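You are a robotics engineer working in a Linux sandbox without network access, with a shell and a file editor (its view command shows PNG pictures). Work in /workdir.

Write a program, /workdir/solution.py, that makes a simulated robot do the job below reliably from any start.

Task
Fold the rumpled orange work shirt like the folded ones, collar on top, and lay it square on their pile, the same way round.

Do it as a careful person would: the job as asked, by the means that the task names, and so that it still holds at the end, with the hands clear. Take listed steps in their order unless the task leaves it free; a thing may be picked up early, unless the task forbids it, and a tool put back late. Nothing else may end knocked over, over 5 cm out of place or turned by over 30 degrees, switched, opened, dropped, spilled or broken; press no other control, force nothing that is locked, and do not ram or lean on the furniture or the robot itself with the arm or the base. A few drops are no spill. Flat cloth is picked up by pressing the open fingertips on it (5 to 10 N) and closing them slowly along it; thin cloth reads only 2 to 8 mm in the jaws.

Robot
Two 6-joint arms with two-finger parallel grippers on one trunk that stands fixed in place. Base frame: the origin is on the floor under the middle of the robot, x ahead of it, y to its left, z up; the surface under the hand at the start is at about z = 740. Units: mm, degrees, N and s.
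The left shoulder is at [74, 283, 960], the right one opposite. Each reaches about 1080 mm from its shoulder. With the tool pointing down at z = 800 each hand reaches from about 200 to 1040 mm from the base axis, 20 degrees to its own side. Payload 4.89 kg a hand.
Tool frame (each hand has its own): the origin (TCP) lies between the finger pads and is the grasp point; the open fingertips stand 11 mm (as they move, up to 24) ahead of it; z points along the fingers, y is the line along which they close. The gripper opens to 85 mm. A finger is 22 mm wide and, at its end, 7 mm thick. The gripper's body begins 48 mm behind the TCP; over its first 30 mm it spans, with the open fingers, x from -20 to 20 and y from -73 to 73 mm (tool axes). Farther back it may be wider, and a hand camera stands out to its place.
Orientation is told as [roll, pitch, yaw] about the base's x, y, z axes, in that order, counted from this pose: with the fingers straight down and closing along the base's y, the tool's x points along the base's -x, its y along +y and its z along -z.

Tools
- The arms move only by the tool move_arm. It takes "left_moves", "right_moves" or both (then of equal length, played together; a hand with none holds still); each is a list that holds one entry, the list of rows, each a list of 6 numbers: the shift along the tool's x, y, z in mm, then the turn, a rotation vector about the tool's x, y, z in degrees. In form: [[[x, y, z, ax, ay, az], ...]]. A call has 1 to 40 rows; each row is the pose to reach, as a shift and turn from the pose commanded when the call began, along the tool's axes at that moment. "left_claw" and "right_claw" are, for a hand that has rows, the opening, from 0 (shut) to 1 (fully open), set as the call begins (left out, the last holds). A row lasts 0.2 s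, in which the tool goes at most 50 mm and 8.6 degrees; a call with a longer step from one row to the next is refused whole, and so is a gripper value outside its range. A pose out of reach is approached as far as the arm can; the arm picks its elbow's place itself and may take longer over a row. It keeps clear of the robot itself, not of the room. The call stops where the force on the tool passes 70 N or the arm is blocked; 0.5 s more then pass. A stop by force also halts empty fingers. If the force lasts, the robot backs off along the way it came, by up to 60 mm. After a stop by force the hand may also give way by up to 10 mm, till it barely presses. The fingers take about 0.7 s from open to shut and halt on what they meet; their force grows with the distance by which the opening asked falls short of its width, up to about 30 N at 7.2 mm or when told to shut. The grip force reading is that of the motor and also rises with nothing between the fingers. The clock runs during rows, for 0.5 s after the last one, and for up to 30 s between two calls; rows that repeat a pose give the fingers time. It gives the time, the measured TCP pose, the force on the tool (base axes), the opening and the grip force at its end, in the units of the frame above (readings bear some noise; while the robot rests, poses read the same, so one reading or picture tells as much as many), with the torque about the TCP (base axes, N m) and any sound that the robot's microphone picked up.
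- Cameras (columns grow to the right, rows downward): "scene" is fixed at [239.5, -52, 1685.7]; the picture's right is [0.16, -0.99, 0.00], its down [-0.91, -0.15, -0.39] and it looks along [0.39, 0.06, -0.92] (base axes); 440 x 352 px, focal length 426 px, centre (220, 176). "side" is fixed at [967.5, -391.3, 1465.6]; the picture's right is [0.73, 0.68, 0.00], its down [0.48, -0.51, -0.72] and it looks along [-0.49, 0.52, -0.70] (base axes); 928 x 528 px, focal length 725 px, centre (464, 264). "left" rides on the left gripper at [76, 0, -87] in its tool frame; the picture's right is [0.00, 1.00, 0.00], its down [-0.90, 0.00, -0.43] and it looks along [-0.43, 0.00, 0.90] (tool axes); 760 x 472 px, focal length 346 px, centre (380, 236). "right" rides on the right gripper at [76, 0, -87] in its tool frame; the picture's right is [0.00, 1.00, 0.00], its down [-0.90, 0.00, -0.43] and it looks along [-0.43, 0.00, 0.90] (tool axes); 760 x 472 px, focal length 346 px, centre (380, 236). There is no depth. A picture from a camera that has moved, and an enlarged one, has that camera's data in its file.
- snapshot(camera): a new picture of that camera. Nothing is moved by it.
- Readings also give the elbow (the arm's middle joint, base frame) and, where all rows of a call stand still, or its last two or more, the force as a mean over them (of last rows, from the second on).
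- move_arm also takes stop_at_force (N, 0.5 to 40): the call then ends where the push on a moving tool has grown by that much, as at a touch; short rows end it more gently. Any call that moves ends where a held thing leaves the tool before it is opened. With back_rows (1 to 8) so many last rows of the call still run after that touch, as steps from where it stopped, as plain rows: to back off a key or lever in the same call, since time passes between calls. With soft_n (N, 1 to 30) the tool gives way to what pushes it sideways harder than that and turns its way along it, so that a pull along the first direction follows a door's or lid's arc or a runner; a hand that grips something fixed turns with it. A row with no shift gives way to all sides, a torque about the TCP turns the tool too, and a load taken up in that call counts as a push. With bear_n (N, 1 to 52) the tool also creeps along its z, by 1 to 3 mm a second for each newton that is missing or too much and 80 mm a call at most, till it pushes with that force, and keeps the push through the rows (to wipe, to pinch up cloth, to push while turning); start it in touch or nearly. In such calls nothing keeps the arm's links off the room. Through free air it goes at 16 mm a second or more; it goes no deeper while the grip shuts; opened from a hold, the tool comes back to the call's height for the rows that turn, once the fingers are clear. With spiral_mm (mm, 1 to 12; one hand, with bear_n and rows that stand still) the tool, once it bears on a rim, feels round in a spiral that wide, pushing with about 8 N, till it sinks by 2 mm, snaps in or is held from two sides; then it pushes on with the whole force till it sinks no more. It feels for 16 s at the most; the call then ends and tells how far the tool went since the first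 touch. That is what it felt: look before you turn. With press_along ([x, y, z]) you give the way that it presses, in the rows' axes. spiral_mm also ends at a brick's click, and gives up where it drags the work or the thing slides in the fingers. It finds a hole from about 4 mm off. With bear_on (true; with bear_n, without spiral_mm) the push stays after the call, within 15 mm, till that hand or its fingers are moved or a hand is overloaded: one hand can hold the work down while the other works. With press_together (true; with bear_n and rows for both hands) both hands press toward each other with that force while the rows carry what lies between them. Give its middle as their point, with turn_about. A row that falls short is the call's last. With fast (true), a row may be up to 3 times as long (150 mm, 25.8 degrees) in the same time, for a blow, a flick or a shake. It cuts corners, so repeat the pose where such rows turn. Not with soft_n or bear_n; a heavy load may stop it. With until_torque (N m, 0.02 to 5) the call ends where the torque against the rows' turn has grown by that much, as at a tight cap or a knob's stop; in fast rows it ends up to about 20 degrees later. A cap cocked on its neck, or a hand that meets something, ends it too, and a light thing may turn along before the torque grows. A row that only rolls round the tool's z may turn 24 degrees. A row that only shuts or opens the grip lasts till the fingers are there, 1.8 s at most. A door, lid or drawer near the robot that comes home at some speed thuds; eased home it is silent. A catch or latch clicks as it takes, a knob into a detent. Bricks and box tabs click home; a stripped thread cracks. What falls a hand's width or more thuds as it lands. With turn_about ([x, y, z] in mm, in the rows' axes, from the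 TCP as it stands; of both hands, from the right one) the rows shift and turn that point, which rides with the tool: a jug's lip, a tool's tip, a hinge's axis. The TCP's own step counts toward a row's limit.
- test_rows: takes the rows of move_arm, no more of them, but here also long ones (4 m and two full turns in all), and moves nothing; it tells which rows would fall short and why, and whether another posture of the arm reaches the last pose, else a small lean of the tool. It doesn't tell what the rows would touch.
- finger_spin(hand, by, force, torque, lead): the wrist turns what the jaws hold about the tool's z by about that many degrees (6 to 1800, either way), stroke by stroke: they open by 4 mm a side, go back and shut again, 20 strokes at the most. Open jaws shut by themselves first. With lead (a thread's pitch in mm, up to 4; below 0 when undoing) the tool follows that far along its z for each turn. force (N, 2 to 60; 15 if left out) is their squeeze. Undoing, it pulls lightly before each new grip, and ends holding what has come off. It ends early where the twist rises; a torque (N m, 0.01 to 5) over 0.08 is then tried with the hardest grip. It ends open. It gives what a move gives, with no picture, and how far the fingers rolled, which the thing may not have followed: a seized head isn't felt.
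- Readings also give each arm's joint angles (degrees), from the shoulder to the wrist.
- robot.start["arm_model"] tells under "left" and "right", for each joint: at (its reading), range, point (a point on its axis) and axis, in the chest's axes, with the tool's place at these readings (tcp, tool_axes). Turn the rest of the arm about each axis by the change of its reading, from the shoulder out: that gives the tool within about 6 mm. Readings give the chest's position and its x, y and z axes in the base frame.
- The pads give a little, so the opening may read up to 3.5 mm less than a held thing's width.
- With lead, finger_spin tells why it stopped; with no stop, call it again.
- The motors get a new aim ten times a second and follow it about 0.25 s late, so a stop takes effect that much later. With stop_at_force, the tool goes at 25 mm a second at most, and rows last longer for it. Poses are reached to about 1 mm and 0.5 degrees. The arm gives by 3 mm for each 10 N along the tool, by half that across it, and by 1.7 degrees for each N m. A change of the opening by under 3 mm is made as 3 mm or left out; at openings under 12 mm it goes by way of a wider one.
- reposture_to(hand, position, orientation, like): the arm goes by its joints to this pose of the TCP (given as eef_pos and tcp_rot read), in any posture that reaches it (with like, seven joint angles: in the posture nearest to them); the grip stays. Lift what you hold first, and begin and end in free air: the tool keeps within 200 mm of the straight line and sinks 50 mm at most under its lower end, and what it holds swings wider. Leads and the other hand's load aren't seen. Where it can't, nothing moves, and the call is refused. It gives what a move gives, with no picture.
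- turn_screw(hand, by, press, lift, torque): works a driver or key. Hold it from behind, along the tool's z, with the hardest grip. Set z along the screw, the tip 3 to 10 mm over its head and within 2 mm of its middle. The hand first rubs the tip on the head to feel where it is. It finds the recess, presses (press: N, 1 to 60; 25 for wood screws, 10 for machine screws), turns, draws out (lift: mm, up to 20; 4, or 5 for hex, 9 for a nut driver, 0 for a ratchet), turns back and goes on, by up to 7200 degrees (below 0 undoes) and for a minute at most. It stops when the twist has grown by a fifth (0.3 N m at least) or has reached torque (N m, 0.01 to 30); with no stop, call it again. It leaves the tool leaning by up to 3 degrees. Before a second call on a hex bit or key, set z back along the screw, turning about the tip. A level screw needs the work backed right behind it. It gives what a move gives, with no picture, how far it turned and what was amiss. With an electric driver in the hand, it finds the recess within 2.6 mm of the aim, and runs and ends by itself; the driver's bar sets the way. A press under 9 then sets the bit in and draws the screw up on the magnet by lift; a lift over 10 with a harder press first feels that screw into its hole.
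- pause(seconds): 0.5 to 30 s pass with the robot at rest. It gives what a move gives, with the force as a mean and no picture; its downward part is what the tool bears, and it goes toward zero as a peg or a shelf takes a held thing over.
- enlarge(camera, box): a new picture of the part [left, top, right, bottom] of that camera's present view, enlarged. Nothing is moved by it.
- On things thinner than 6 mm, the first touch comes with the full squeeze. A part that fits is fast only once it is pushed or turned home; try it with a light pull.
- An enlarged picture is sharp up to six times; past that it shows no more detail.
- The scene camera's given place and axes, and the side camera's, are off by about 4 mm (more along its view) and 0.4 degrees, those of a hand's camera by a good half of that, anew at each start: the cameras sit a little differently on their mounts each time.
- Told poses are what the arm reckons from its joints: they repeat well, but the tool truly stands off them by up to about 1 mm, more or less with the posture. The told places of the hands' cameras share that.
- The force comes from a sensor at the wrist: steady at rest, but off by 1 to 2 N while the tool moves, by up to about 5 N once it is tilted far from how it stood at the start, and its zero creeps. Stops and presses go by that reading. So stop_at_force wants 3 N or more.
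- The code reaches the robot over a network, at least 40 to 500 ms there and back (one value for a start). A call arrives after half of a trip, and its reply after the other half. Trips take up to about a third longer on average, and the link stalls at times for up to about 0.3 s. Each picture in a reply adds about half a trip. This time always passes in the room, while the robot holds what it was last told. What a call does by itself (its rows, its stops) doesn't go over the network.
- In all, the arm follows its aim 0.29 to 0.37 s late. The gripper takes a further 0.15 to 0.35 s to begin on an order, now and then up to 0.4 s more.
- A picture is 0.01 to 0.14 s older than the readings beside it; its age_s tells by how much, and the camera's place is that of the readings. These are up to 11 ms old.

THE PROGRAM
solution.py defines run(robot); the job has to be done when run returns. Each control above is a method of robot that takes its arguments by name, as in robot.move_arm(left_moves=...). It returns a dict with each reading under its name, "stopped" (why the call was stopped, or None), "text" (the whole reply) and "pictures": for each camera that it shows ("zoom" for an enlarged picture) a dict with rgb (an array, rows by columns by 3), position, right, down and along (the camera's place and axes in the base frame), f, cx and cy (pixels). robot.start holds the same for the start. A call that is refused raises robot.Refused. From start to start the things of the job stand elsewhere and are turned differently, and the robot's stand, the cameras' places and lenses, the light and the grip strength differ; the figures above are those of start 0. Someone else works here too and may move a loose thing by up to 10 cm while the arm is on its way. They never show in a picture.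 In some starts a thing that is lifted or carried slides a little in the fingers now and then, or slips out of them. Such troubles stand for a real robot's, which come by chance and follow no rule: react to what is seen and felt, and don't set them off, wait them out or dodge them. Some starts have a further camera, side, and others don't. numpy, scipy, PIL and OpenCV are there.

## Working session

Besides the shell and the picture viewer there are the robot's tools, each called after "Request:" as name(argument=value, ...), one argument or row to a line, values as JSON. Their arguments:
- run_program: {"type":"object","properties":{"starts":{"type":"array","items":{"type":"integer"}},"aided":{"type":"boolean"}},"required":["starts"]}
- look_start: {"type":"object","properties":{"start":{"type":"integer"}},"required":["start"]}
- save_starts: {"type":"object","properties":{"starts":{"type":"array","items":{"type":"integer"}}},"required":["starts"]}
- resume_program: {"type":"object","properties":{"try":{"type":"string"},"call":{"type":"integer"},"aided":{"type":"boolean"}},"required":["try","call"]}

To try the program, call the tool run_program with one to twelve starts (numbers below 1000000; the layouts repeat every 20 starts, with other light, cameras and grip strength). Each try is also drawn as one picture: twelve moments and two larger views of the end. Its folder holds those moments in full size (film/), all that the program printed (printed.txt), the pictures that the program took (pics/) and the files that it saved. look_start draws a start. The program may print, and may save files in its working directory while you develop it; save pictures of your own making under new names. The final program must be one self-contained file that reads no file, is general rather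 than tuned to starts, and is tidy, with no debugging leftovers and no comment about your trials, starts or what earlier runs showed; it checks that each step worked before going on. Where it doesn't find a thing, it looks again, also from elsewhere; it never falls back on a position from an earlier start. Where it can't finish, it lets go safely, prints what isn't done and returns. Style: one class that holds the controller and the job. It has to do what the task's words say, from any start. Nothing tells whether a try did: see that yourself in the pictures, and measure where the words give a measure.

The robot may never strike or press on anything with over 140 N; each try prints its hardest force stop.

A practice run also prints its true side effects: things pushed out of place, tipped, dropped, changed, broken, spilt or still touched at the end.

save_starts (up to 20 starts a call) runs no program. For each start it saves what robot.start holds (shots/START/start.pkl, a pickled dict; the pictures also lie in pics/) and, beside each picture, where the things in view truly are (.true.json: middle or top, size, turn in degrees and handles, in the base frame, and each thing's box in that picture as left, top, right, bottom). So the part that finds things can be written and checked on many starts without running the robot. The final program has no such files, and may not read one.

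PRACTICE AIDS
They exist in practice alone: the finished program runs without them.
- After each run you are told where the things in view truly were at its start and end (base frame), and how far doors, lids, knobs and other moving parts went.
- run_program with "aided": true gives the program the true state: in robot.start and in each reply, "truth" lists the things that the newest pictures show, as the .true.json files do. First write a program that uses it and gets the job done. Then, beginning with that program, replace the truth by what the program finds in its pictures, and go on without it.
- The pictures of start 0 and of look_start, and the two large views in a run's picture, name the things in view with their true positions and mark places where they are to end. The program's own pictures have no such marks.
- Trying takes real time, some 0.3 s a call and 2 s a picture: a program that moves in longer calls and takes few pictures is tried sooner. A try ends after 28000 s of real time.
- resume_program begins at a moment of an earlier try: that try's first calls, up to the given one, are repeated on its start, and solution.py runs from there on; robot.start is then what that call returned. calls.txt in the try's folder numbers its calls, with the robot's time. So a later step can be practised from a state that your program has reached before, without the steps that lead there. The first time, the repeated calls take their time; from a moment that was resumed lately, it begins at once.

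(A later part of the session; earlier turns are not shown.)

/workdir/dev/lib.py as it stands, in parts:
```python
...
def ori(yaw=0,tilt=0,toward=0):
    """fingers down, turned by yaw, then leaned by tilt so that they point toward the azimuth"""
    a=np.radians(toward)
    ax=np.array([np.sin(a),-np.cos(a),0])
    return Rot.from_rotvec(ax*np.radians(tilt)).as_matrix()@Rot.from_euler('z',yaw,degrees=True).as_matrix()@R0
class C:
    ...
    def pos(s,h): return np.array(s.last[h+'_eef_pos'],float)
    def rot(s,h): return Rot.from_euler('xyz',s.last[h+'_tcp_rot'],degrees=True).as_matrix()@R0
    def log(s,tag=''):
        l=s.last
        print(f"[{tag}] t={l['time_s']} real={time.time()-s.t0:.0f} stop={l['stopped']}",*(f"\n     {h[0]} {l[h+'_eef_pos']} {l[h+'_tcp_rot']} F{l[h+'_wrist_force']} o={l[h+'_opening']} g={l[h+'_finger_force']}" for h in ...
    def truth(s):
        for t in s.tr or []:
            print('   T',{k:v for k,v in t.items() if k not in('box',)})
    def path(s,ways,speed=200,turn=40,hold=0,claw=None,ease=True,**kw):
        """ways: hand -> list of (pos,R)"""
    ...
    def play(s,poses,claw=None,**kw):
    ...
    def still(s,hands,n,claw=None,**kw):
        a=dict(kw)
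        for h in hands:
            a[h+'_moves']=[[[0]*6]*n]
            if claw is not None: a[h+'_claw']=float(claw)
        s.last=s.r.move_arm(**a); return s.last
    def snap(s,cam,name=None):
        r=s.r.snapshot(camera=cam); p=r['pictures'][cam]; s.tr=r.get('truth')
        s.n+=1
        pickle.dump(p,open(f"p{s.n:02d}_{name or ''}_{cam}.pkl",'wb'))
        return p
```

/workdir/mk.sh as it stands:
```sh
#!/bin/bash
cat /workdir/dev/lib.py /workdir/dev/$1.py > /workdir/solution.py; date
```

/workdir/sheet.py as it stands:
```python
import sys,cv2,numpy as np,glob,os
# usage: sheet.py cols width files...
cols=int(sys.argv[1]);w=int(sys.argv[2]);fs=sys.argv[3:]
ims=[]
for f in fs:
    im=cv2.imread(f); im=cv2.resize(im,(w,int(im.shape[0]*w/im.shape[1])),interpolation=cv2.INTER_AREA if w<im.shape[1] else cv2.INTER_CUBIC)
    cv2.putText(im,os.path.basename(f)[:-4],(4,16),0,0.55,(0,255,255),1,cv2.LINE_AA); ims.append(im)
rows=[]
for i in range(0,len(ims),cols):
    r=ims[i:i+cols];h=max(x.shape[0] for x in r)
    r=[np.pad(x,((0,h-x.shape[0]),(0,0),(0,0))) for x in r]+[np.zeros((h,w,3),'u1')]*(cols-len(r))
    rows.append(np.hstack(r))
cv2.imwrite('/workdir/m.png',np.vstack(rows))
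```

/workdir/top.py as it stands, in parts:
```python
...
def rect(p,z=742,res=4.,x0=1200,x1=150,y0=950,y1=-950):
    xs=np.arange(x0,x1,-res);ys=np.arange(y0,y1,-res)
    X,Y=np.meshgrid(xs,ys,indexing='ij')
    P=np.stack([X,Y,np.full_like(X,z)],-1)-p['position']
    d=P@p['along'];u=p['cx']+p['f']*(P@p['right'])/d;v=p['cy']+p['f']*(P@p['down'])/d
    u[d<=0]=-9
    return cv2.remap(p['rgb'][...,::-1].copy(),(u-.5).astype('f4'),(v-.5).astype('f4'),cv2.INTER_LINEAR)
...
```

Request:
resume_program(
  try="004_start0",
  call=11,
  aided=true,
)

```text
start 0: the program ran to its end; ended at 43 s after 11 calls; force stops 0; side effects: work shirt is still touched; picture: runs/005_start0/film.png
truly, at the start (base frame, mm): orange work shirt middle [629.0, 27.0, 759.0], its own corners (two of the hem, then the upper outer ends) [[885.0, 308.0, 742.0], [886.0, -183.0, 742.0], [582.0, -128.0, 741.0], [421.0, 181.0, 741.0]], the middle of its top edge [500.0, -132.0, 747.0], 52% lying open; folded work shirt middle [710.0, -471.0, 769.0], turned -97.0 degrees; folded work shirt middle [715.0, -471.0, 749.0], turned -99.0 degrees
truly, at the end (base frame, mm): orange work shirt middle [703.0, 147.0, 745.0], its own corners (two of the hem, then the upper outer ends) [[1056.0, 371.0, 763.0], [1050.0, -85.0, 752.0], [528.0, -119.0, 741.0], [545.0, 385.0, 741.0]], the middle of its top edge [391.0, 145.0, 742.0], 94% lying open
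[open] t=34.5 real=13 stop=None 
     l [1019.9, 357.4, 768.4] [-0.1, -29.9, -0.1] F[-0.1, -0.6, -0.4] o=51.1 g=0.1 
     r [1020.9, -60.3, 769.7] [0.1, -30.1, -0.2] F[-0.1, 0.6, 0.3] o=50.7 g=0.1
[up] t=35.9 real=17 stop=None 
     l [980.1, 369.7, 850.7] [-0.2, -30.0, 0.4] F[0.8, -0.2, -0.2] o=28.3 g=0.0 
     r [980.0, -74.8, 849.6] [0.1, -30.2, -0.2] F[0.2, 0.7, 0.2] o=27.6 g=0.1
   T {'name': 'orange work shirt', 'centre': [703.0, 147.0, 744.0], 'corners': [[497.0, -147.0, 750.0], [1055.0, -79.0, 743.0], [1061.0, 379.0, 742.0], [477.0, 421.0, 749.0]], 'top_z': 767.0, 'own_corners': [[1061.0, 379.0, 742.0], [1055.0, -79.0, 743.0], [528.0, -119.0, 741.0], [545.0, 385.0, 741.0]], 'lies_open': 0.94, 'neck': [391.0, 145.0, 742.0]}
[down] t=38.0 real=23 stop=None 
     l [1030.2, 362.2, 770.9] [0.4, -32.8, -0.3] F[0.1, -0.7, -0.2] o=28.3 g=0.1 
     r [1024.5, -67.4, 771.9] [-0.2, -32.7, 0.2] F[-0.1, 0.6, 0.3] o=27.6 g=0.0
[bear] t=38.8 real=26 stop=None 
     l [1030.3, 362.1, 768.3] [0.4, -32.8, -0.2] F[0.6, -0.4, 1.3] o=28.3 g=0.6 
     r [1024.4, -67.4, 769.5] [-0.2, -32.7, 0.2] F[0.1, 0.4, 0.7] o=27.6 g=0.1
[shut] t=40.9 real=36 stop=None 
     l [1030.0, 361.6, 768.1] [-0.1, -33.4, -0.1] F[1.2, -2.3, 7.9] o=3.6 g=30.1 
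     r [1024.3, -67.4, 767.2] [-0.2, -33.0, 0.1] F[-2.1, -0.3, 7.2] o=1.5 g=29.6
[lift] t=42.6 real=44 stop=None 
     l [1030.3, 357.3, 791.5] [0.4, -32.8, -0.3] F[0.4, -0.1, -0.2] o=3.6 g=29.6 
     r [1025.0, -63.9, 790.0] [-0.2, -32.7, 0.2] F[0.4, 0.9, 0.3] o=1.5 g=29.9
   T {'name': 'orange work shirt', 'centre': [703.0, 147.0, 745.0], 'corners': [[497.0, -147.0, 750.0], [1050.0, -85.0, 752.0], [1064.0, 364.0, 769.0], [477.0, 421.0, 749.0]], 'top_z': 779.0, 'own_corners': [[1056.0, 371.0, 763.0], [1050.0, -85.0, 752.0], [528.0, -119.0, 741.0], [545.0, 385.0, 741.0]], 'lies_open': 0.94, 'neck': [391.0, 145.0, 742.0]}
```

```bash
cd /workdir; R=$(ls -d runs/* | tail -1); head -14 $R/printed.txt; python3 sheet.py 2 600 $(ls $R/pics/*.png | tail -4)
```

```text
[open] t=34.5 real=13 stop=None 
     l [1019.9, 357.4, 768.4] [-0.1, -29.9, -0.1] F[-0.1, -0.6, -0.4] o=51.1 g=0.1 
     r [1020.9, -60.3, 769.7] [0.1, -30.1, -0.2] F[-0.1, 0.6, 0.3] o=50.7 g=0.1
[up] t=35.9 real=17 stop=None 
     l [980.1, 369.7, 850.7] [-0.2, -30.0, 0.4] F[0.8, -0.2, -0.2] o=28.3 g=0.0 
     r [980.0, -74.8, 849.6] [0.1, -30.2, -0.2] F[0.2, 0.7, 0.2] o=27.6 g=0.1
   T {'name': 'orange work shirt', 'centre': [703.0, 147.0, 744.0], 'corners': [[497.0, -147.0, 750.0], [1055.0, -79.0, 743.0], [1061.0, 379.0, 742.0], [477.0, 421.0, 749.0]], 'top_z': 767.0, 'own_corners': [[1061.0, 379.0, 742.0], [1055.0, -79.0, 743.0], [528.0, -119.0, 741.0], [545.0, 385.0, 741.0]], 'lies_open': 0.94, 'neck': [391.0, 145.0, 742.0]}
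[down] t=38.0 real=23 stop=None 
     l [1030.2, 362.2, 770.9] [0.4, -32.8, -0.3] F[0.1, -0.7, -0.2] o=28.3 g=0.1 
     r [1024.5, -67.4, 771.9] [-0.2, -32.7, 0.2] F[-0.1, 0.6, 0.3] o=27.6 g=0.0
[bear] t=38.8 real=26 stop=None 
     l [1030.3, 362.1, 768.3] [0.4, -32.8, -0.2] F[0.6, -0.4, 1.3] o=28.3 g=0.6 
     r [1024.4, -67.4, 769.5] [-0.2, -32.7, 0.2] F[0.1, 0.4, 0.7] o=27.6 g=0.1
[shut] t=40.9 real=36 stop=None 
```

View /workdir/m.png

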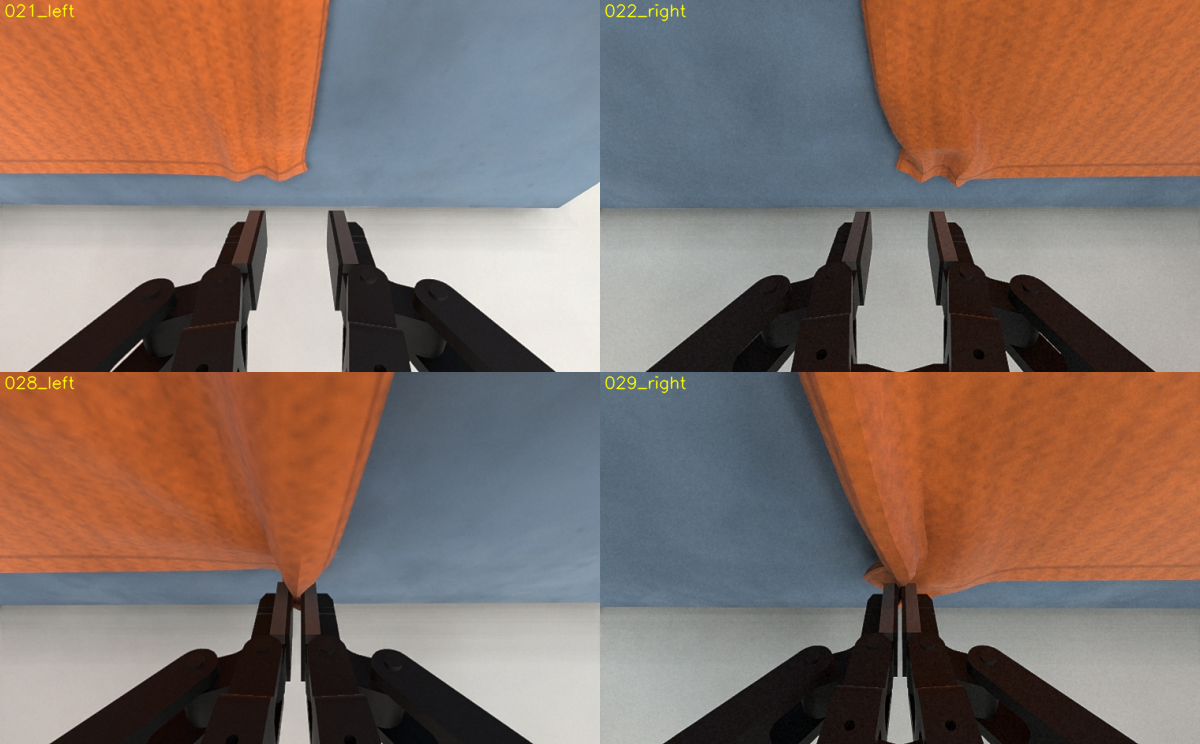

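```bash
cd /workdir; cat >> dev/lib.py <<'E'
TZ=740.; H=['left','right']; SG={'left':1,'right':-1}; BASE={'left':np.array([60,420.]),'right':np.array([60,-420.])}
def tip(p,R):
    """TCP pose that puts the lowest part of the fingertips at p"""
    x=R[:,0]; k=np.clip(-x[2]/0.17,-1,1)
    q=np.array(p,float)-R[:,2]*23.5-x*8*k; q[2]=p[2]-R[2,2]*23.5+11*abs(x[2])
    return (q,R)
def need(h,p,yaw=0,least=0):
    d=np.array(p[:2])-BASE[h]; r=np.sqrt(d@d-134**2); az=np.degrees(np.arctan2(d[1],d[0]))
    for t in range(least,56):
        a=np.radians(t)
        if np.hypot(r-100*np.cos(a)-266*np.sin(a),p[2]+266*np.cos(a)-100*np.sin(a)-960)<805: break
    return t,az
def pinch(c,tg,op=0.4,n=7,rows=2,z=2):
    c.path({h:[tip([p[0],p[1],TZ+z+45],R),tip([p[0],p[1],TZ+z+14],R)] for h,(p,R) in tg.items()},speed=240,claw=op)
    c.path({h:[tip([p[0],p[1],TZ+z-0.5],R)] for h,(p,R) in tg.items()},speed=30); c.log('down')
    R=next(iter(tg.values()))[1]; pa=(R.T@[0,0,-1]).tolist()
    c.still(list(tg),1,bear_n=n,press_along=pa); c.log('bear')
    c.still(list(tg),rows,claw=0,bear_n=n,press_along=pa); c.log('shut')
def shirt(c): return [t for t in c.tr if t['name'].startswith('orange')][0]
def zoom(c,cam,box,name=''):
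    r=c.r.enlarge(camera=cam,box=box); c.tr=r.get('truth') or c.tr; c.n+=1
    pickle.dump(r['pictures']['zoom'],open(f"p{c.n:02d}_{name}_z{cam}.pkl",'wb'))
def away(c,claw=None):
    c.path({h:[(c.pos(h)+[0,0,60],None),([520,SG[h]*520+40,1050],ori())] for h in H},speed=240,claw=claw)
    c.tr=None; zoom(c,'scene',[70,0,370,300]); c.truth()
E
cat > dev/e5.py <<'E'
def run(robot):
    c=C(robot)
    pinch(c,{'left':([869,283],ori(5)),'right':([871,-160],ori(-8))})
    def both(x,yc,z,t,hw=207): return {h:tip([x,yc+SG[h]*hw,z],ori(0,t,0)) for h in H}
    def seq(*ws,**kw): return c.path({h:[w[h] for w in ws] for h in H},**kw)
    seq(both(865,60,800,0),both(740,60,1200,35),both(600,40,1470,65),both(430,40,1440,60),both(430,40,1380,55),speed=240); c.log('up')
    seq(both(570,40,1190,45),both(770,40,970,38),both(960,40,815,38),both(1025,40,752,38),speed=240); c.log('laid')
    c.snap('scene');c.truth()
    seq(both(1025,40,790,38,190),both(1025,40,808,38,143),both(1025,40,790,38,100),both(1025,40,752,38,76),speed=120); c.log('in')
    c.snap('left');c.snap('right')
    c.still(H,1,claw=0.45)
    seq(both(1000,40,830,38,76),speed=120)
    c.snap('left');c.snap('right')
    away(c)
E
./mk.sh e5
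```

```text
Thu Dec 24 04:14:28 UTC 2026
```

Request:
run_program(
  starts=[0],
  aided=true,
)

```text
start 0: the program ran to its end; ended at 32 s after 16 calls; force stops 0; side effects: none; picture: runs/006_start0/film.png
truly, at the start (base frame, mm): orange work shirt middle [629.0, 27.0, 759.0], its own corners (two of the hem, then the upper outer ends) [[885.0, 308.0, 742.0], [886.0, -183.0, 742.0], [582.0, -128.0, 741.0], [421.0, 181.0, 741.0]], the middle of its top edge [500.0, -132.0, 747.0], 52% lying open; folded work shirt middle [710.0, -471.0, 769.0], turned -97.0 degrees; folded work shirt middle [715.0, -471.0, 749.0], turned -99.0 degrees
truly, at the end (base frame, mm): orange work shirt middle [693.0, 43.0, 748.0], its own corners (two of the hem, then the upper outer ends) [[1053.0, 141.0, 758.0], [1048.0, -53.0, 745.0], [522.0, -192.0, 741.0], [516.0, 261.0, 741.0]], the middle of its top edge [413.0, 37.0, 742.0], 70% lying open; folded work shirt middle [710.0, -471.0, 769.0], turned -97.0 degrees; folded work shirt middle [715.0, -471.0, 749.0], turned -99.0 degrees
[down] t=3.7 real=4 stop=None 
     l [868.8, 282.8, 765.8] [0.2, 0.1, 5.3] F[-0.2, -0.4, 2.4] o=34.4 g=0.0 
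     r [871.3, -160.2, 766.0] [0.0, 0.0, -8.2] F[0.0, 0.1, 0.6] o=34.4 g=0.1
[bear] t=4.5 real=7 stop=None 
     l [868.8, 282.9, 765.6] [0.1, 0.0, 5.3] F[-0.4, -0.2, 4.3] o=34.4 g=0.0 
     r [871.3, -160.3, 764.9] [0.1, -0.1, -8.2] F[-1.0, 0.4, 4.1] o=34.8 g=0.5
[shut] t=10.4 real=36 stop=None 
     l [869.7, 282.3, 766.7] [0.0, 0.0, 5.2] F[-1.6, 0.1, 7.6] o=4.8 g=4.8 
     r [871.8, -159.5, 766.0] [0.1, -0.2, -8.1] F[-1.1, 0.5, 6.8] o=4.0 g=30.1
[up] t=15.6 real=90 stop=None 
     l [414.4, 244.1, 1398.6] [0.7, -55.2, -0.5] F[-0.2, -1.5, -1.5] o=4.4 g=4.1 
     r [416.3, -167.0, 1398.6] [-0.3, -54.9, -0.2] F[0.7, 2.5, 0.2] o=2.9 g=29.6
[laid] t=20.9 real=147 stop=None 
     l [1015.1, 245.3, 775.3] [-0.3, -38.0, 0.4] F[-0.3, -0.6, -0.6] o=4.4 g=4.4 
     r [1016.6, -161.5, 778.0] [0.4, -37.9, 0.2] F[0.2, 1.0, 0.2] o=2.9 g=30.2
   T {'name': 'orange work shirt', 'centre': [682.0, 44.0, 746.0], 'corners': [[434.0, -158.0, 741.0], [1048.0, -161.0, 759.0], [1047.0, 249.0, 765.0], [470.0, 320.0, 746.0]], 'top_z': 773.0, 'own_corners': [[1047.0, 249.0, 765.0], [1048.0, -161.0, 759.0], [516.0, -190.0, 741.0], [487.0, 259.0, 741.0]], 'lies_open': 0.83, 'neck': [412.0, 29.0, 742.0]}
   T {'name': 'folded work shirt', 'centre': [710.0, -471.0, 769.0], 'size': [286.0, 372.0, 20.0], 'yaw': -97.0, 'tilt': 0, 'foot_top_z': [760.0, 779.0]}
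   T {'name': 'folded work shirt', 'centre': [715.0, -471.0, 749.0], 'size': [286.0, 372.0, 20.0], 'yaw': -99.0, 'tilt': 0, 'foot_top_z': [736.0, 762.0]}
[in] t=24.1 real=178 stop=None 
     l [1015.9, 115.8, 777.7] [0.3, -37.9, -0.5] F[0.1, 0.0, 0.9] o=4.4 g=4.0 
     r [1017.3, -36.1, 776.6] [-0.2, -38.2, 0.1] F[-0.2, 0.4, 1.8] o=2.5 g=29.7
   T {'name': 'orange work shirt', 'centre': [693.0, 43.0, 748.0], 'corners': [[1035.0, -77.0, 755.0], [1053.0, 141.0, 758.0], [507.0, 323.0, 745.0], [406.0, -103.0, 741.0]], 'top_z': 778.0, 'own_corners': [[1053.0, 141.0, 758.0], [1048.0, -53.0, 745.0], [522.0, -192.0, 741.0], [516.0, 261.0, 741.0]], 'lies_open': 0.7, 'neck': [413.0, 37.0, 742.0]}
   T {'name': 'folded work shirt', 'centre': [710.0, -471.0, 769.0], 'size': [286.0, 372.0, 20.0], 'yaw': -97.0, 'tilt': 0, 'foot_top_z': [760.0, 779.0]}
   T {'name': 'folded work shirt', 'centre': [715.0, -471.0, 749.0], 'size': [286.0, 372.0, 20.0], 'yaw': -99.0, 'tilt': 0, 'foot_top_z': [736.0, 762.0]}
```

```bash
cd /workdir; R=$(ls -d runs/* | tail -1); head -9 $R/printed.txt; cat $R/calls.txt | tail -3; python3 sheet.py 3 560 $(ls $R/pics/*.png | tail -6)
```

```text
[down] t=3.7 real=4 stop=None 
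     l [868.8, 282.8, 765.8] [0.2, 0.1, 5.3] F[-0.2, -0.4, 2.4] o=34.4 g=0.0 
     r [871.3, -160.2, 766.0] [0.0, 0.0, -8.2] F[0.0, 0.1, 0.6] o=34.4 g=0.1
[bear] t=4.5 real=7 stop=None 
     l [868.8, 282.9, 765.6] [0.1, 0.0, 5.3] F[-0.4, -0.2, 4.3] o=34.4 g=0.0 
     r [871.3, -160.3, 764.9] [0.1, -0.1, -8.2] F[-1.0, 0.4, 4.1] o=34.8 g=0.5
[shut] t=10.4 real=36 stop=None 
     l [869.7, 282.3, 766.7] [0.0, 0.0, 5.2] F[-1.6, 0.1, 7.6] o=4.8 g=4.8 
     r [871.8, -159.5, 766.0] [0.1, -0.2, -8.1] F[-1.1, 0.5, 6.8] o=4.0 g=30.1
14 27.5 s snapshot
15 31.4 s move_arm
16 31.5 s enlarge
```

View /workdir/m.png

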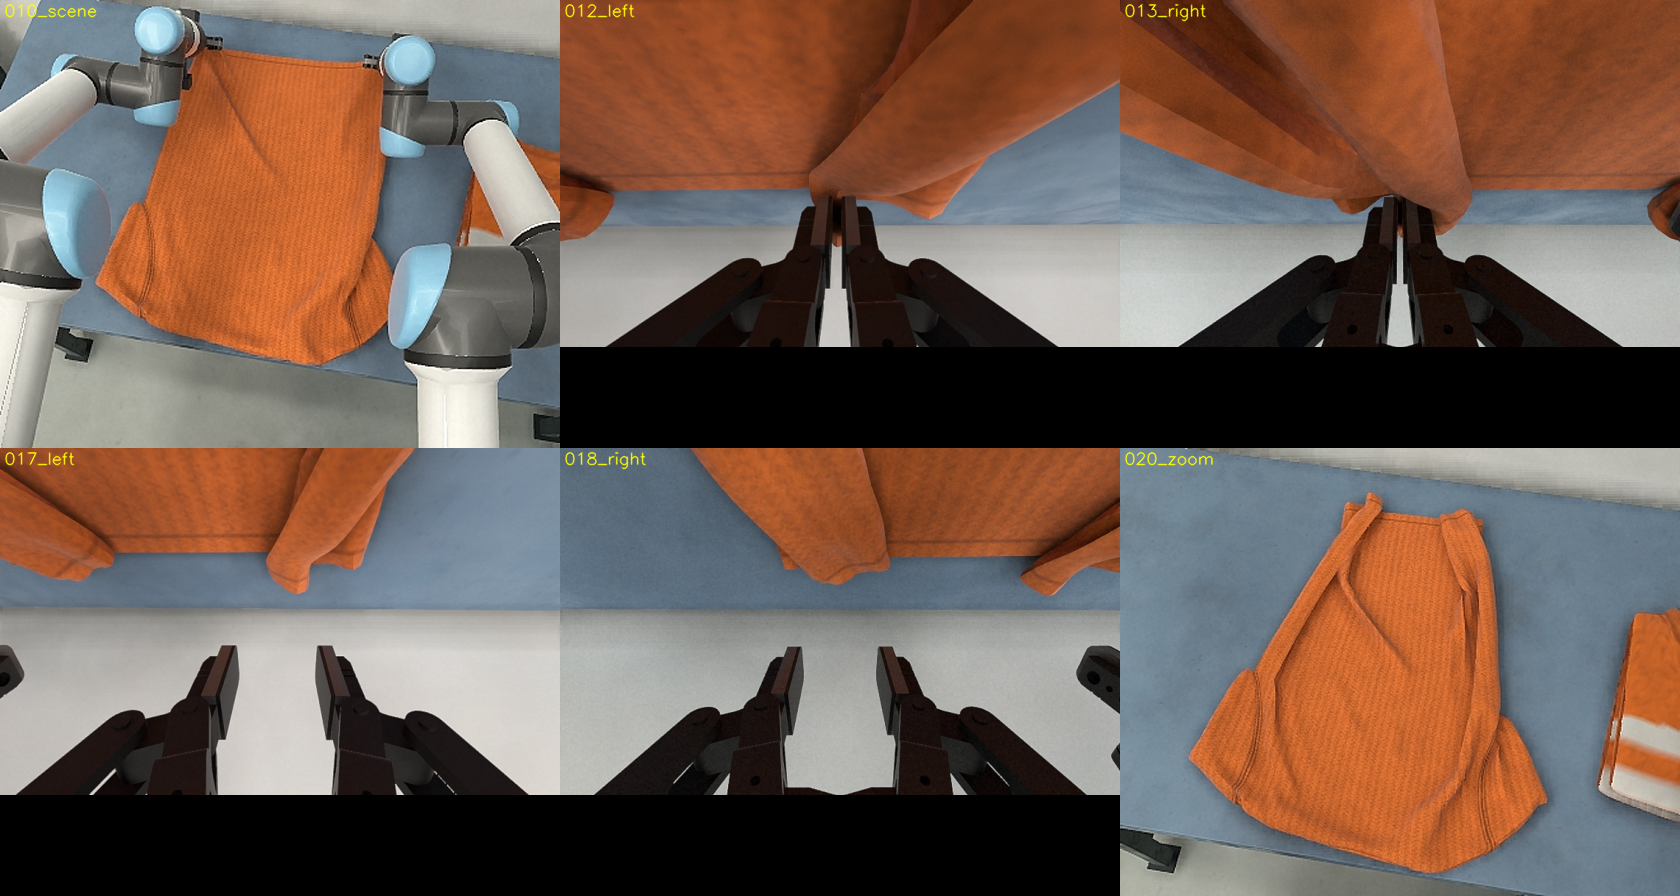

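```bash
cd /workdir; cat > rv.py <<'E'
import sys,pickle,cv2,numpy as np
from top import rect
def view(f,z,x0,x1,y0,y1,res):
    p=pickle.load(open(f,'rb')) if isinstance(f,str) else f
    im=rect(p,z,res,x1,x0,y1,y0); g=im.copy()
    for x in range(-2000,2000,50):
        if x0<=x<=x1:
            r=int(round((x1-x)/res)); cv2.line(g,(0,r),(9999,r),(255,255,255),1)
        if y0<=x<=y1:
            r=int(round((y1-x)/res)); cv2.line(g,(r,0),(r,9999),(255,255,255),1)
    im=cv2.addWeighted(im,.82,g,.18,0)
    for x in range(-2000,2000,100):
        cv2.putText(im,str(x),(0,int((x1-x)/res)+4),0,.4,(0,255,255),1); cv2.putText(im,str(x),(int((y1-x)/res)-12,10),0,.4,(0,255,255),1)
    return im
if __name__=='__main__':
    a=list(map(float,sys.argv[1:7]))
    cv2.imwrite('/workdir/m.png',np.hstack([view(f,*a) for f in sys.argv[7:]]))
E
python3 - <<'E'
from rv import *
a=view('runs/004_start0/p03_up_scene.pkl',742,330,1100,-200,480,1.)
d=pickle.load(open('shots/14/start.pkl','rb'))
d=pickle.load(open('shots/3/start.pkl','rb'))
b=view(d['pictures']['right'],775,330,1100,-680,-220,1.)
cv2.imwrite('m.png',np.hstack([a,b]))
E
```

```text
(no output)
```

View /workdir/m.png

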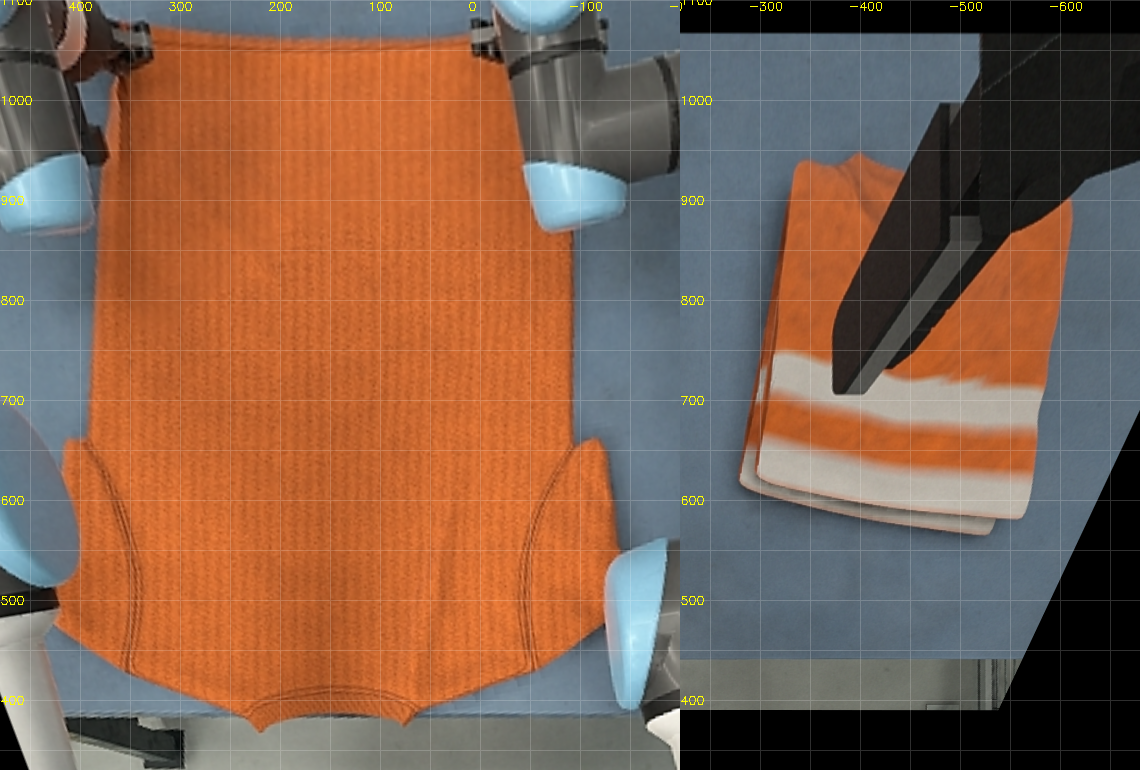

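```bash
cd /workdir; cat > pv.py <<'E'
import pickle,numpy as np,cv2
from rv import view
def inframe(p,c,a):
    a=np.radians(a);M=np.array([[np.cos(a),np.sin(a),0],[-np.sin(a),np.cos(a),0],[0,0,1]])
    q=dict(p);q['position']=M@(p['position']-[c[0],c[1],0])
    for k in('right','down','along'):q[k]=M@p[k]
    return q
if __name__=='__main__':
    L=pickle.load(open('lay.pkl','rb'));ims=[]
    for s,c in[(5,'right'),(9,'right'),(15,'right'),(6,'scene'),(18,'side'),(9,'side')]:
        d=pickle.load(open(f'shots/{s}/start.pkl','rb'))
        im=view(inframe(d['pictures'][c],L[s]['c'],L[s]['a']),772,-240,240,-200,200,.8)
        cv2.rectangle(im,(int(57/.8),int(54/.8)),(int(343/.8),int(426/.8)),(255,0,255),1);ims.append(im)
    cv2.imwrite('m2.png',np.vstack([np.hstack(ims[:3]),np.hstack(ims[3:])]))
E
python3 pv.py
cat > dev/e6.py <<'E'
def run(robot):
    c=C(robot)
    pinch(c,{'left':([869,283],ori(5)),'right':([879,-80],ori(-98))},rows=1)
    def both(x,yc,z,t): return {'left':tip([x,yc+207,z+6],ori(0,t,0)),'right':tip([x,yc-143,z-6],ori(-90,t,0))}
    def seq(*ws,**kw): return c.path({h:[w[h] for w in ws] for h in H},**kw)
    seq(both(865,68,800,0),both(760,90,1200,35),both(760,130,1490,70),both(900,150,1470,75),speed=240,hold=3); c.log('up')
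    c.snap('side');c.truth()
    seq(both(880,150,1380,65),both(740,150,1190,40),both(520,150,970,10),both(340,150,830,0),speed=240); c.log('laid')
    c.snap('side');c.snap('scene');c.truth()
E
./mk.sh e6
```

```text
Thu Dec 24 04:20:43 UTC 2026
```

View /workdir/m2.png

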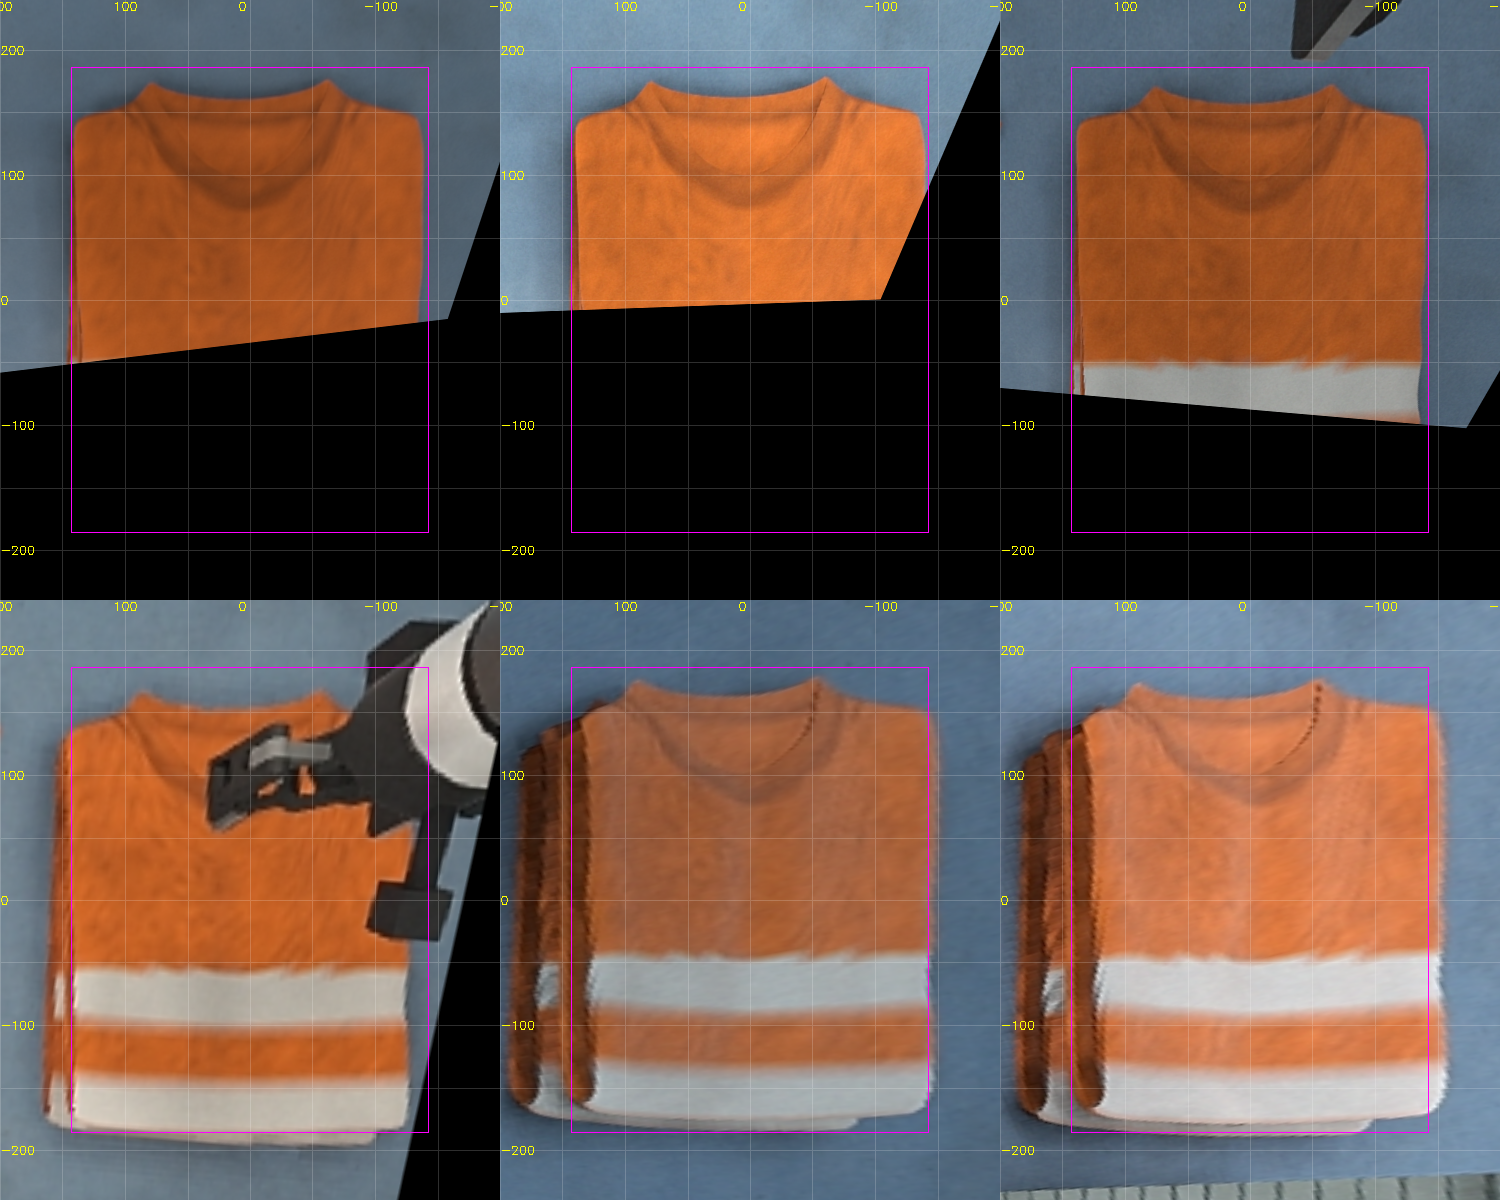

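Request:
run_program(
  starts=[0],
  aided=true,
)

```text
start 0: the program ran to its end; ended at 17 s after 9 calls; force stops 0; side effects: work shirt is still touched; picture: runs/007_start0/film.png
truly, at the start (base frame, mm): orange work shirt middle [629.0, 27.0, 759.0], its own corners (two of the hem, then the upper outer ends) [[885.0, 308.0, 742.0], [886.0, -183.0, 742.0], [582.0, -128.0, 741.0], [421.0, 181.0, 741.0]], the middle of its top edge [500.0, -132.0, 747.0], 52% lying open; folded work shirt middle [710.0, -471.0, 769.0], turned -97.0 degrees; folded work shirt middle [715.0, -471.0, 749.0], turned -99.0 degrees
truly, at the end (base frame, mm): orange work shirt middle [635.0, 156.0, 757.0], its own corners (two of the hem, then the upper outer ends) [[359.0, 357.0, 832.0], [381.0, -52.0, 789.0], [851.0, -46.0, 766.0], [820.0, 385.0, 747.0]], the middle of its top edge [839.0, 139.0, 742.0], 68% lying open
[down] t=4.5 real=6 stop=None 
     l [869.2, 283.2, 765.8] [-0.1, -0.3, 5.4] F[-0.7, -0.5, 2.4] o=34.4 g=0.0 
     r [879.7, -80.6, 765.6] [0.2, 0.0, -97.8] F[0.1, -0.1, 2.6] o=34.8 g=0.0
[bear] t=5.4 real=11 stop=None 
     l [869.2, 283.3, 765.4] [-0.2, -0.4, 5.4] F[-1.3, 0.0, 5.8] o=34.4 g=0.1 
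     r [879.7, -80.6, 765.3] [0.3, 0.0, -97.8] F[-0.3, -0.2, 5.3] o=34.8 g=0.4
[shut] t=8.2 real=33 stop=None 
     l [869.7, 283.1, 766.7] [0.1, -0.4, 5.1] F[-1.2, 0.1, 7.9] o=3.6 g=30.1 
     r [880.0, -80.5, 766.1] [0.0, 0.3, -97.8] F[-0.1, -0.2, 7.2] o=4.0 g=30.3
[up] t=12.9 real=90 stop=None 
     l [881.6, 358.0, 1488.8] [0.5, -74.7, -0.4] F[-0.3, -1.0, -1.0] o=2.9 g=30.1 
     r [854.4, 4.7, 1468.1] [74.4, -0.2, -90.2] F[1.4, 2.3, 0.3] o=3.6 g=29.6
   T {'name': 'orange work shirt', 'centre': [919.0, 150.0, 1126.0], 'corners': [[925.0, -89.0, 910.0], [982.0, 413.0, 922.0], [895.0, 366.0, 1462.0], [850.0, -55.0, 1399.0]], 'top_z': 1499.0, 'own_corners': [[913.0, 361.0, 1499.0], [888.0, -62.0, 1404.0], [948.0, -56.0, 911.0], [992.0, 374.0, 921.0]], 'lies_open': 0.14, 'neck': [946.0, 133.0, 821.0]}
[laid] t=17.3 real=134 stop=None 
     l [340.8, 354.6, 858.4] [-0.1, -0.3, -0.2] F[0.5, 0.3, -0.4] o=2.9 g=30.2 
     r [336.1, 7.4, 850.2] [-0.2, 0.2, -89.9] F[0.6, 0.0, -0.4] o=3.6 g=30.4
   T {'name': 'orange work shirt', 'centre': [635.0, 156.0, 757.0], 'corners': [[344.0, -67.0, 780.0], [848.0, -83.0, 753.0], [820.0, 388.0, 756.0], [322.0, 364.0, 835.0]], 'top_z': 844.0, 'own_corners': [[359.0, 357.0, 832.0], [381.0, -52.0, 789.0], [851.0, -46.0, 766.0], [820.0, 385.0, 747.0]], 'lies_open': 0.68, 'neck': [839.0, 139.0, 742.0]}
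```

```bash
cd /workdir; R=$(ls -d runs/* | tail -1); cat $R/calls.txt | tail -4; python3 sheet.py 3 560 $(ls $R/pics/*.png | tail -3)
```

```text
6 12.9 s snapshot
7 17.3 s move_arm
8 17.3 s snapshot
9 17.4 s snapshot
```

View /workdir/m.png

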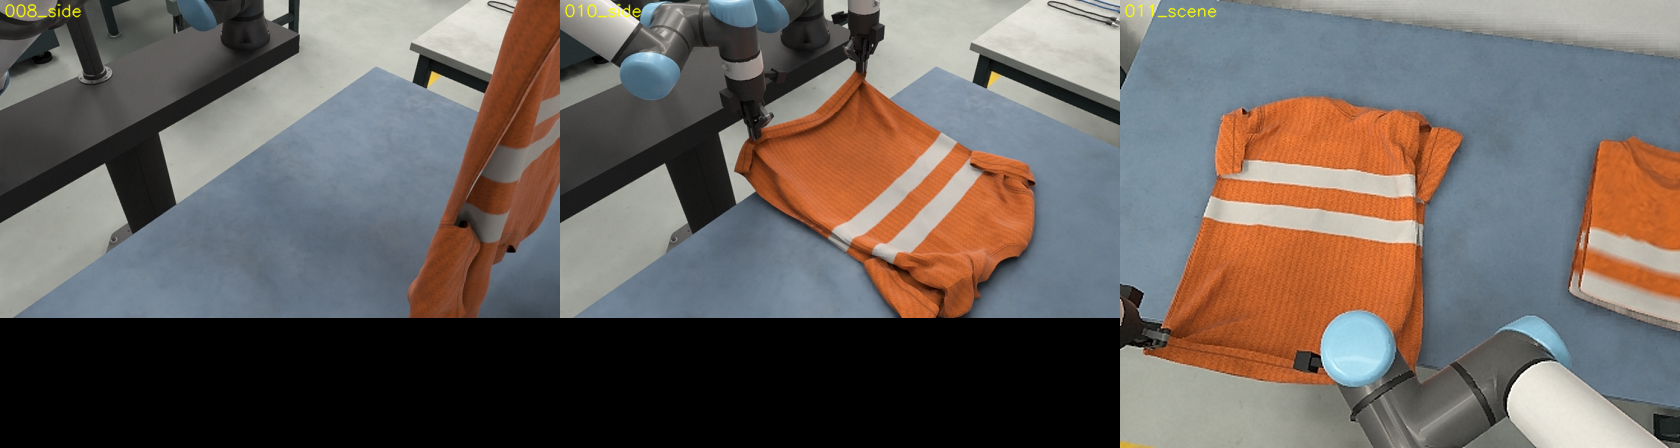

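```bash
cd /workdir; python3 - <<'E'
import pickle
L=pickle.load(open('lay.pkl','rb'))
open('dev/lib.py','a').write('XE='+repr({(int(l['c'][0]),int(l['c'][1])):int(l['table'][0]) for l in L})+'\n')
E
cat >> dev/lib.py <<'E'
def lean(h,p,lim=795):
    d=np.array(p[:2])-BASE[h]; r=np.sqrt(max(d@d-134**2,1)); az=np.degrees(np.arctan2(d[1],d[0]))
    t=np.arange(0,100.);a=np.radians(t)
    w=np.hypot(r-100*np.cos(a)-266*np.sin(a),p[2]+266*np.cos(a)-100*np.sin(a)-960)
    return t[np.argmax(w<=max(lim,w.min()+4))],az,w.min()
def timed(keys):
    """keys: (seconds since the last key, values); returns one value row each 0.2 s"""
    T=np.cumsum([k[0] for k in keys]);V=np.array([k[1] for k in keys],float)
    ts=np.arange(0.2,T[-1]+0.19,0.2)
    return np.stack([np.interp(ts,T,V[:,i]) for i in range(V.shape[1])],1)
def fly(c,rows,**kw):
    """rows: hand -> array of x,y,z,yaw[,extra lean x, y] of the fingertips"""
    poses={}
    for h,A in rows.items():
        N=np.array([lean(h,a[:3]) for a in A]); k=np.arange(len(A))
        if N[:,2].max()>812: print('  reach!',h,N[:,2].max())
        t=np.array([max(N[:,0]-6*abs(k-i)) for i in k])
        Rp=c.rot(h);poses[h]=[]
        for a,ti,az in zip(A,t,N[:,1]):
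            v=ti*np.array([np.cos(np.radians(az)),np.sin(np.radians(az))])+(a[4:6] if len(a)>4 else 0)
            R=ori(a[3],np.hypot(*v),np.degrees(np.arctan2(v[1],v[0])))
            w=Rot.from_matrix(Rp.T@R).as_rotvec(degrees=True);n=np.linalg.norm(w)
            if n>12: R=Rp@Rot.from_rotvec(w*12/n,degrees=True).as_matrix()
            poses[h].append((a[:3]-R[:,2]*23.5,R));Rp=R
    return c.play(poses,fast=True,**kw)
def bar(A,yaw0=(0,0)):
    """A: rows of x,y,z,turn,half width"""
    a=np.radians(A[:,3]);v=np.stack([-np.sin(a),np.cos(a),0*a],1)*A[:,4:5]
    return {h:np.c_[A[:,:3]+SG[h]*v,A[:,3]+y0,A[:,5:]] for h,y0 in zip(H,yaw0)}
def tips(c,h): return c.pos(h)+c.rot(h)[:,2]*23.5
def barnow(c):
    l,r=tips(c,'left'),tips(c,'right');d=l-r
    return [*((l+r)/2),np.degrees(np.arctan2(-d[0],d[1])),np.hypot(d[0],d[1])/2]
def uv(a): a=np.radians(a); return np.array([np.cos(a),np.sin(a)]),np.array([-np.sin(a),np.cos(a)])
E
cat > dev/e7.py <<'E'
def run(robot):
    c=C(robot); c.tr=robot.start['truth']
    P=[t for t in c.tr if t['name'].startswith('folded')][0]; xe=XE[(int(P['centre'][0]),int(P['centre'][1]))]
    oc=np.array(shirt(c)['own_corners'])[:,:2]; d=oc[0]-oc[1]; a=np.degrees(np.arctan2(-d[0],d[1]))
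    tg={}
    for h,p in zip(H,oc):
        u,v=uv(a+SG[h]*6); tg[h]=(p-16*u-22*SG[h]*v,ori(a+SG[h]*6))
    pinch(c,tg,rows=1)
    xc=xe+255; yc=235 if xe>400 or P['centre'][1]>-300 else 170; y0=yc-345; hw=208
    b=barnow(c)
    ky=[(0,b),(0.4,[b[0]-10,b[1],b[2]+70,b[3],hw]),(1.8,[xc+30,200,1170,-30,hw]),(1.6,[xc,y0+330,1490,-90,hw]),(0.6,[xc,y0+330,1500,-90,hw])]
    fly(c,bar(timed(ky))); c.log('up'); c.snap('side'); c.truth()
    ky=[(0,barnow(c)),(0.6,[xc,y0+270,1490,-90,hw]),(0.8,[xc,y0+60,1460,-90,hw]),(0.4,[xc,y0+140,1410,-90,hw]),(3.4,[xc,y0+660,775,-90,hw]),(0.4,[xc,y0+674,752,-90,hw+3])]
    fly(c,bar(timed(ky))); c.log('laid')
    c.snap('side');c.snap('scene');c.truth()
E
./mk.sh e7
```

```text
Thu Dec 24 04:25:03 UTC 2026
```

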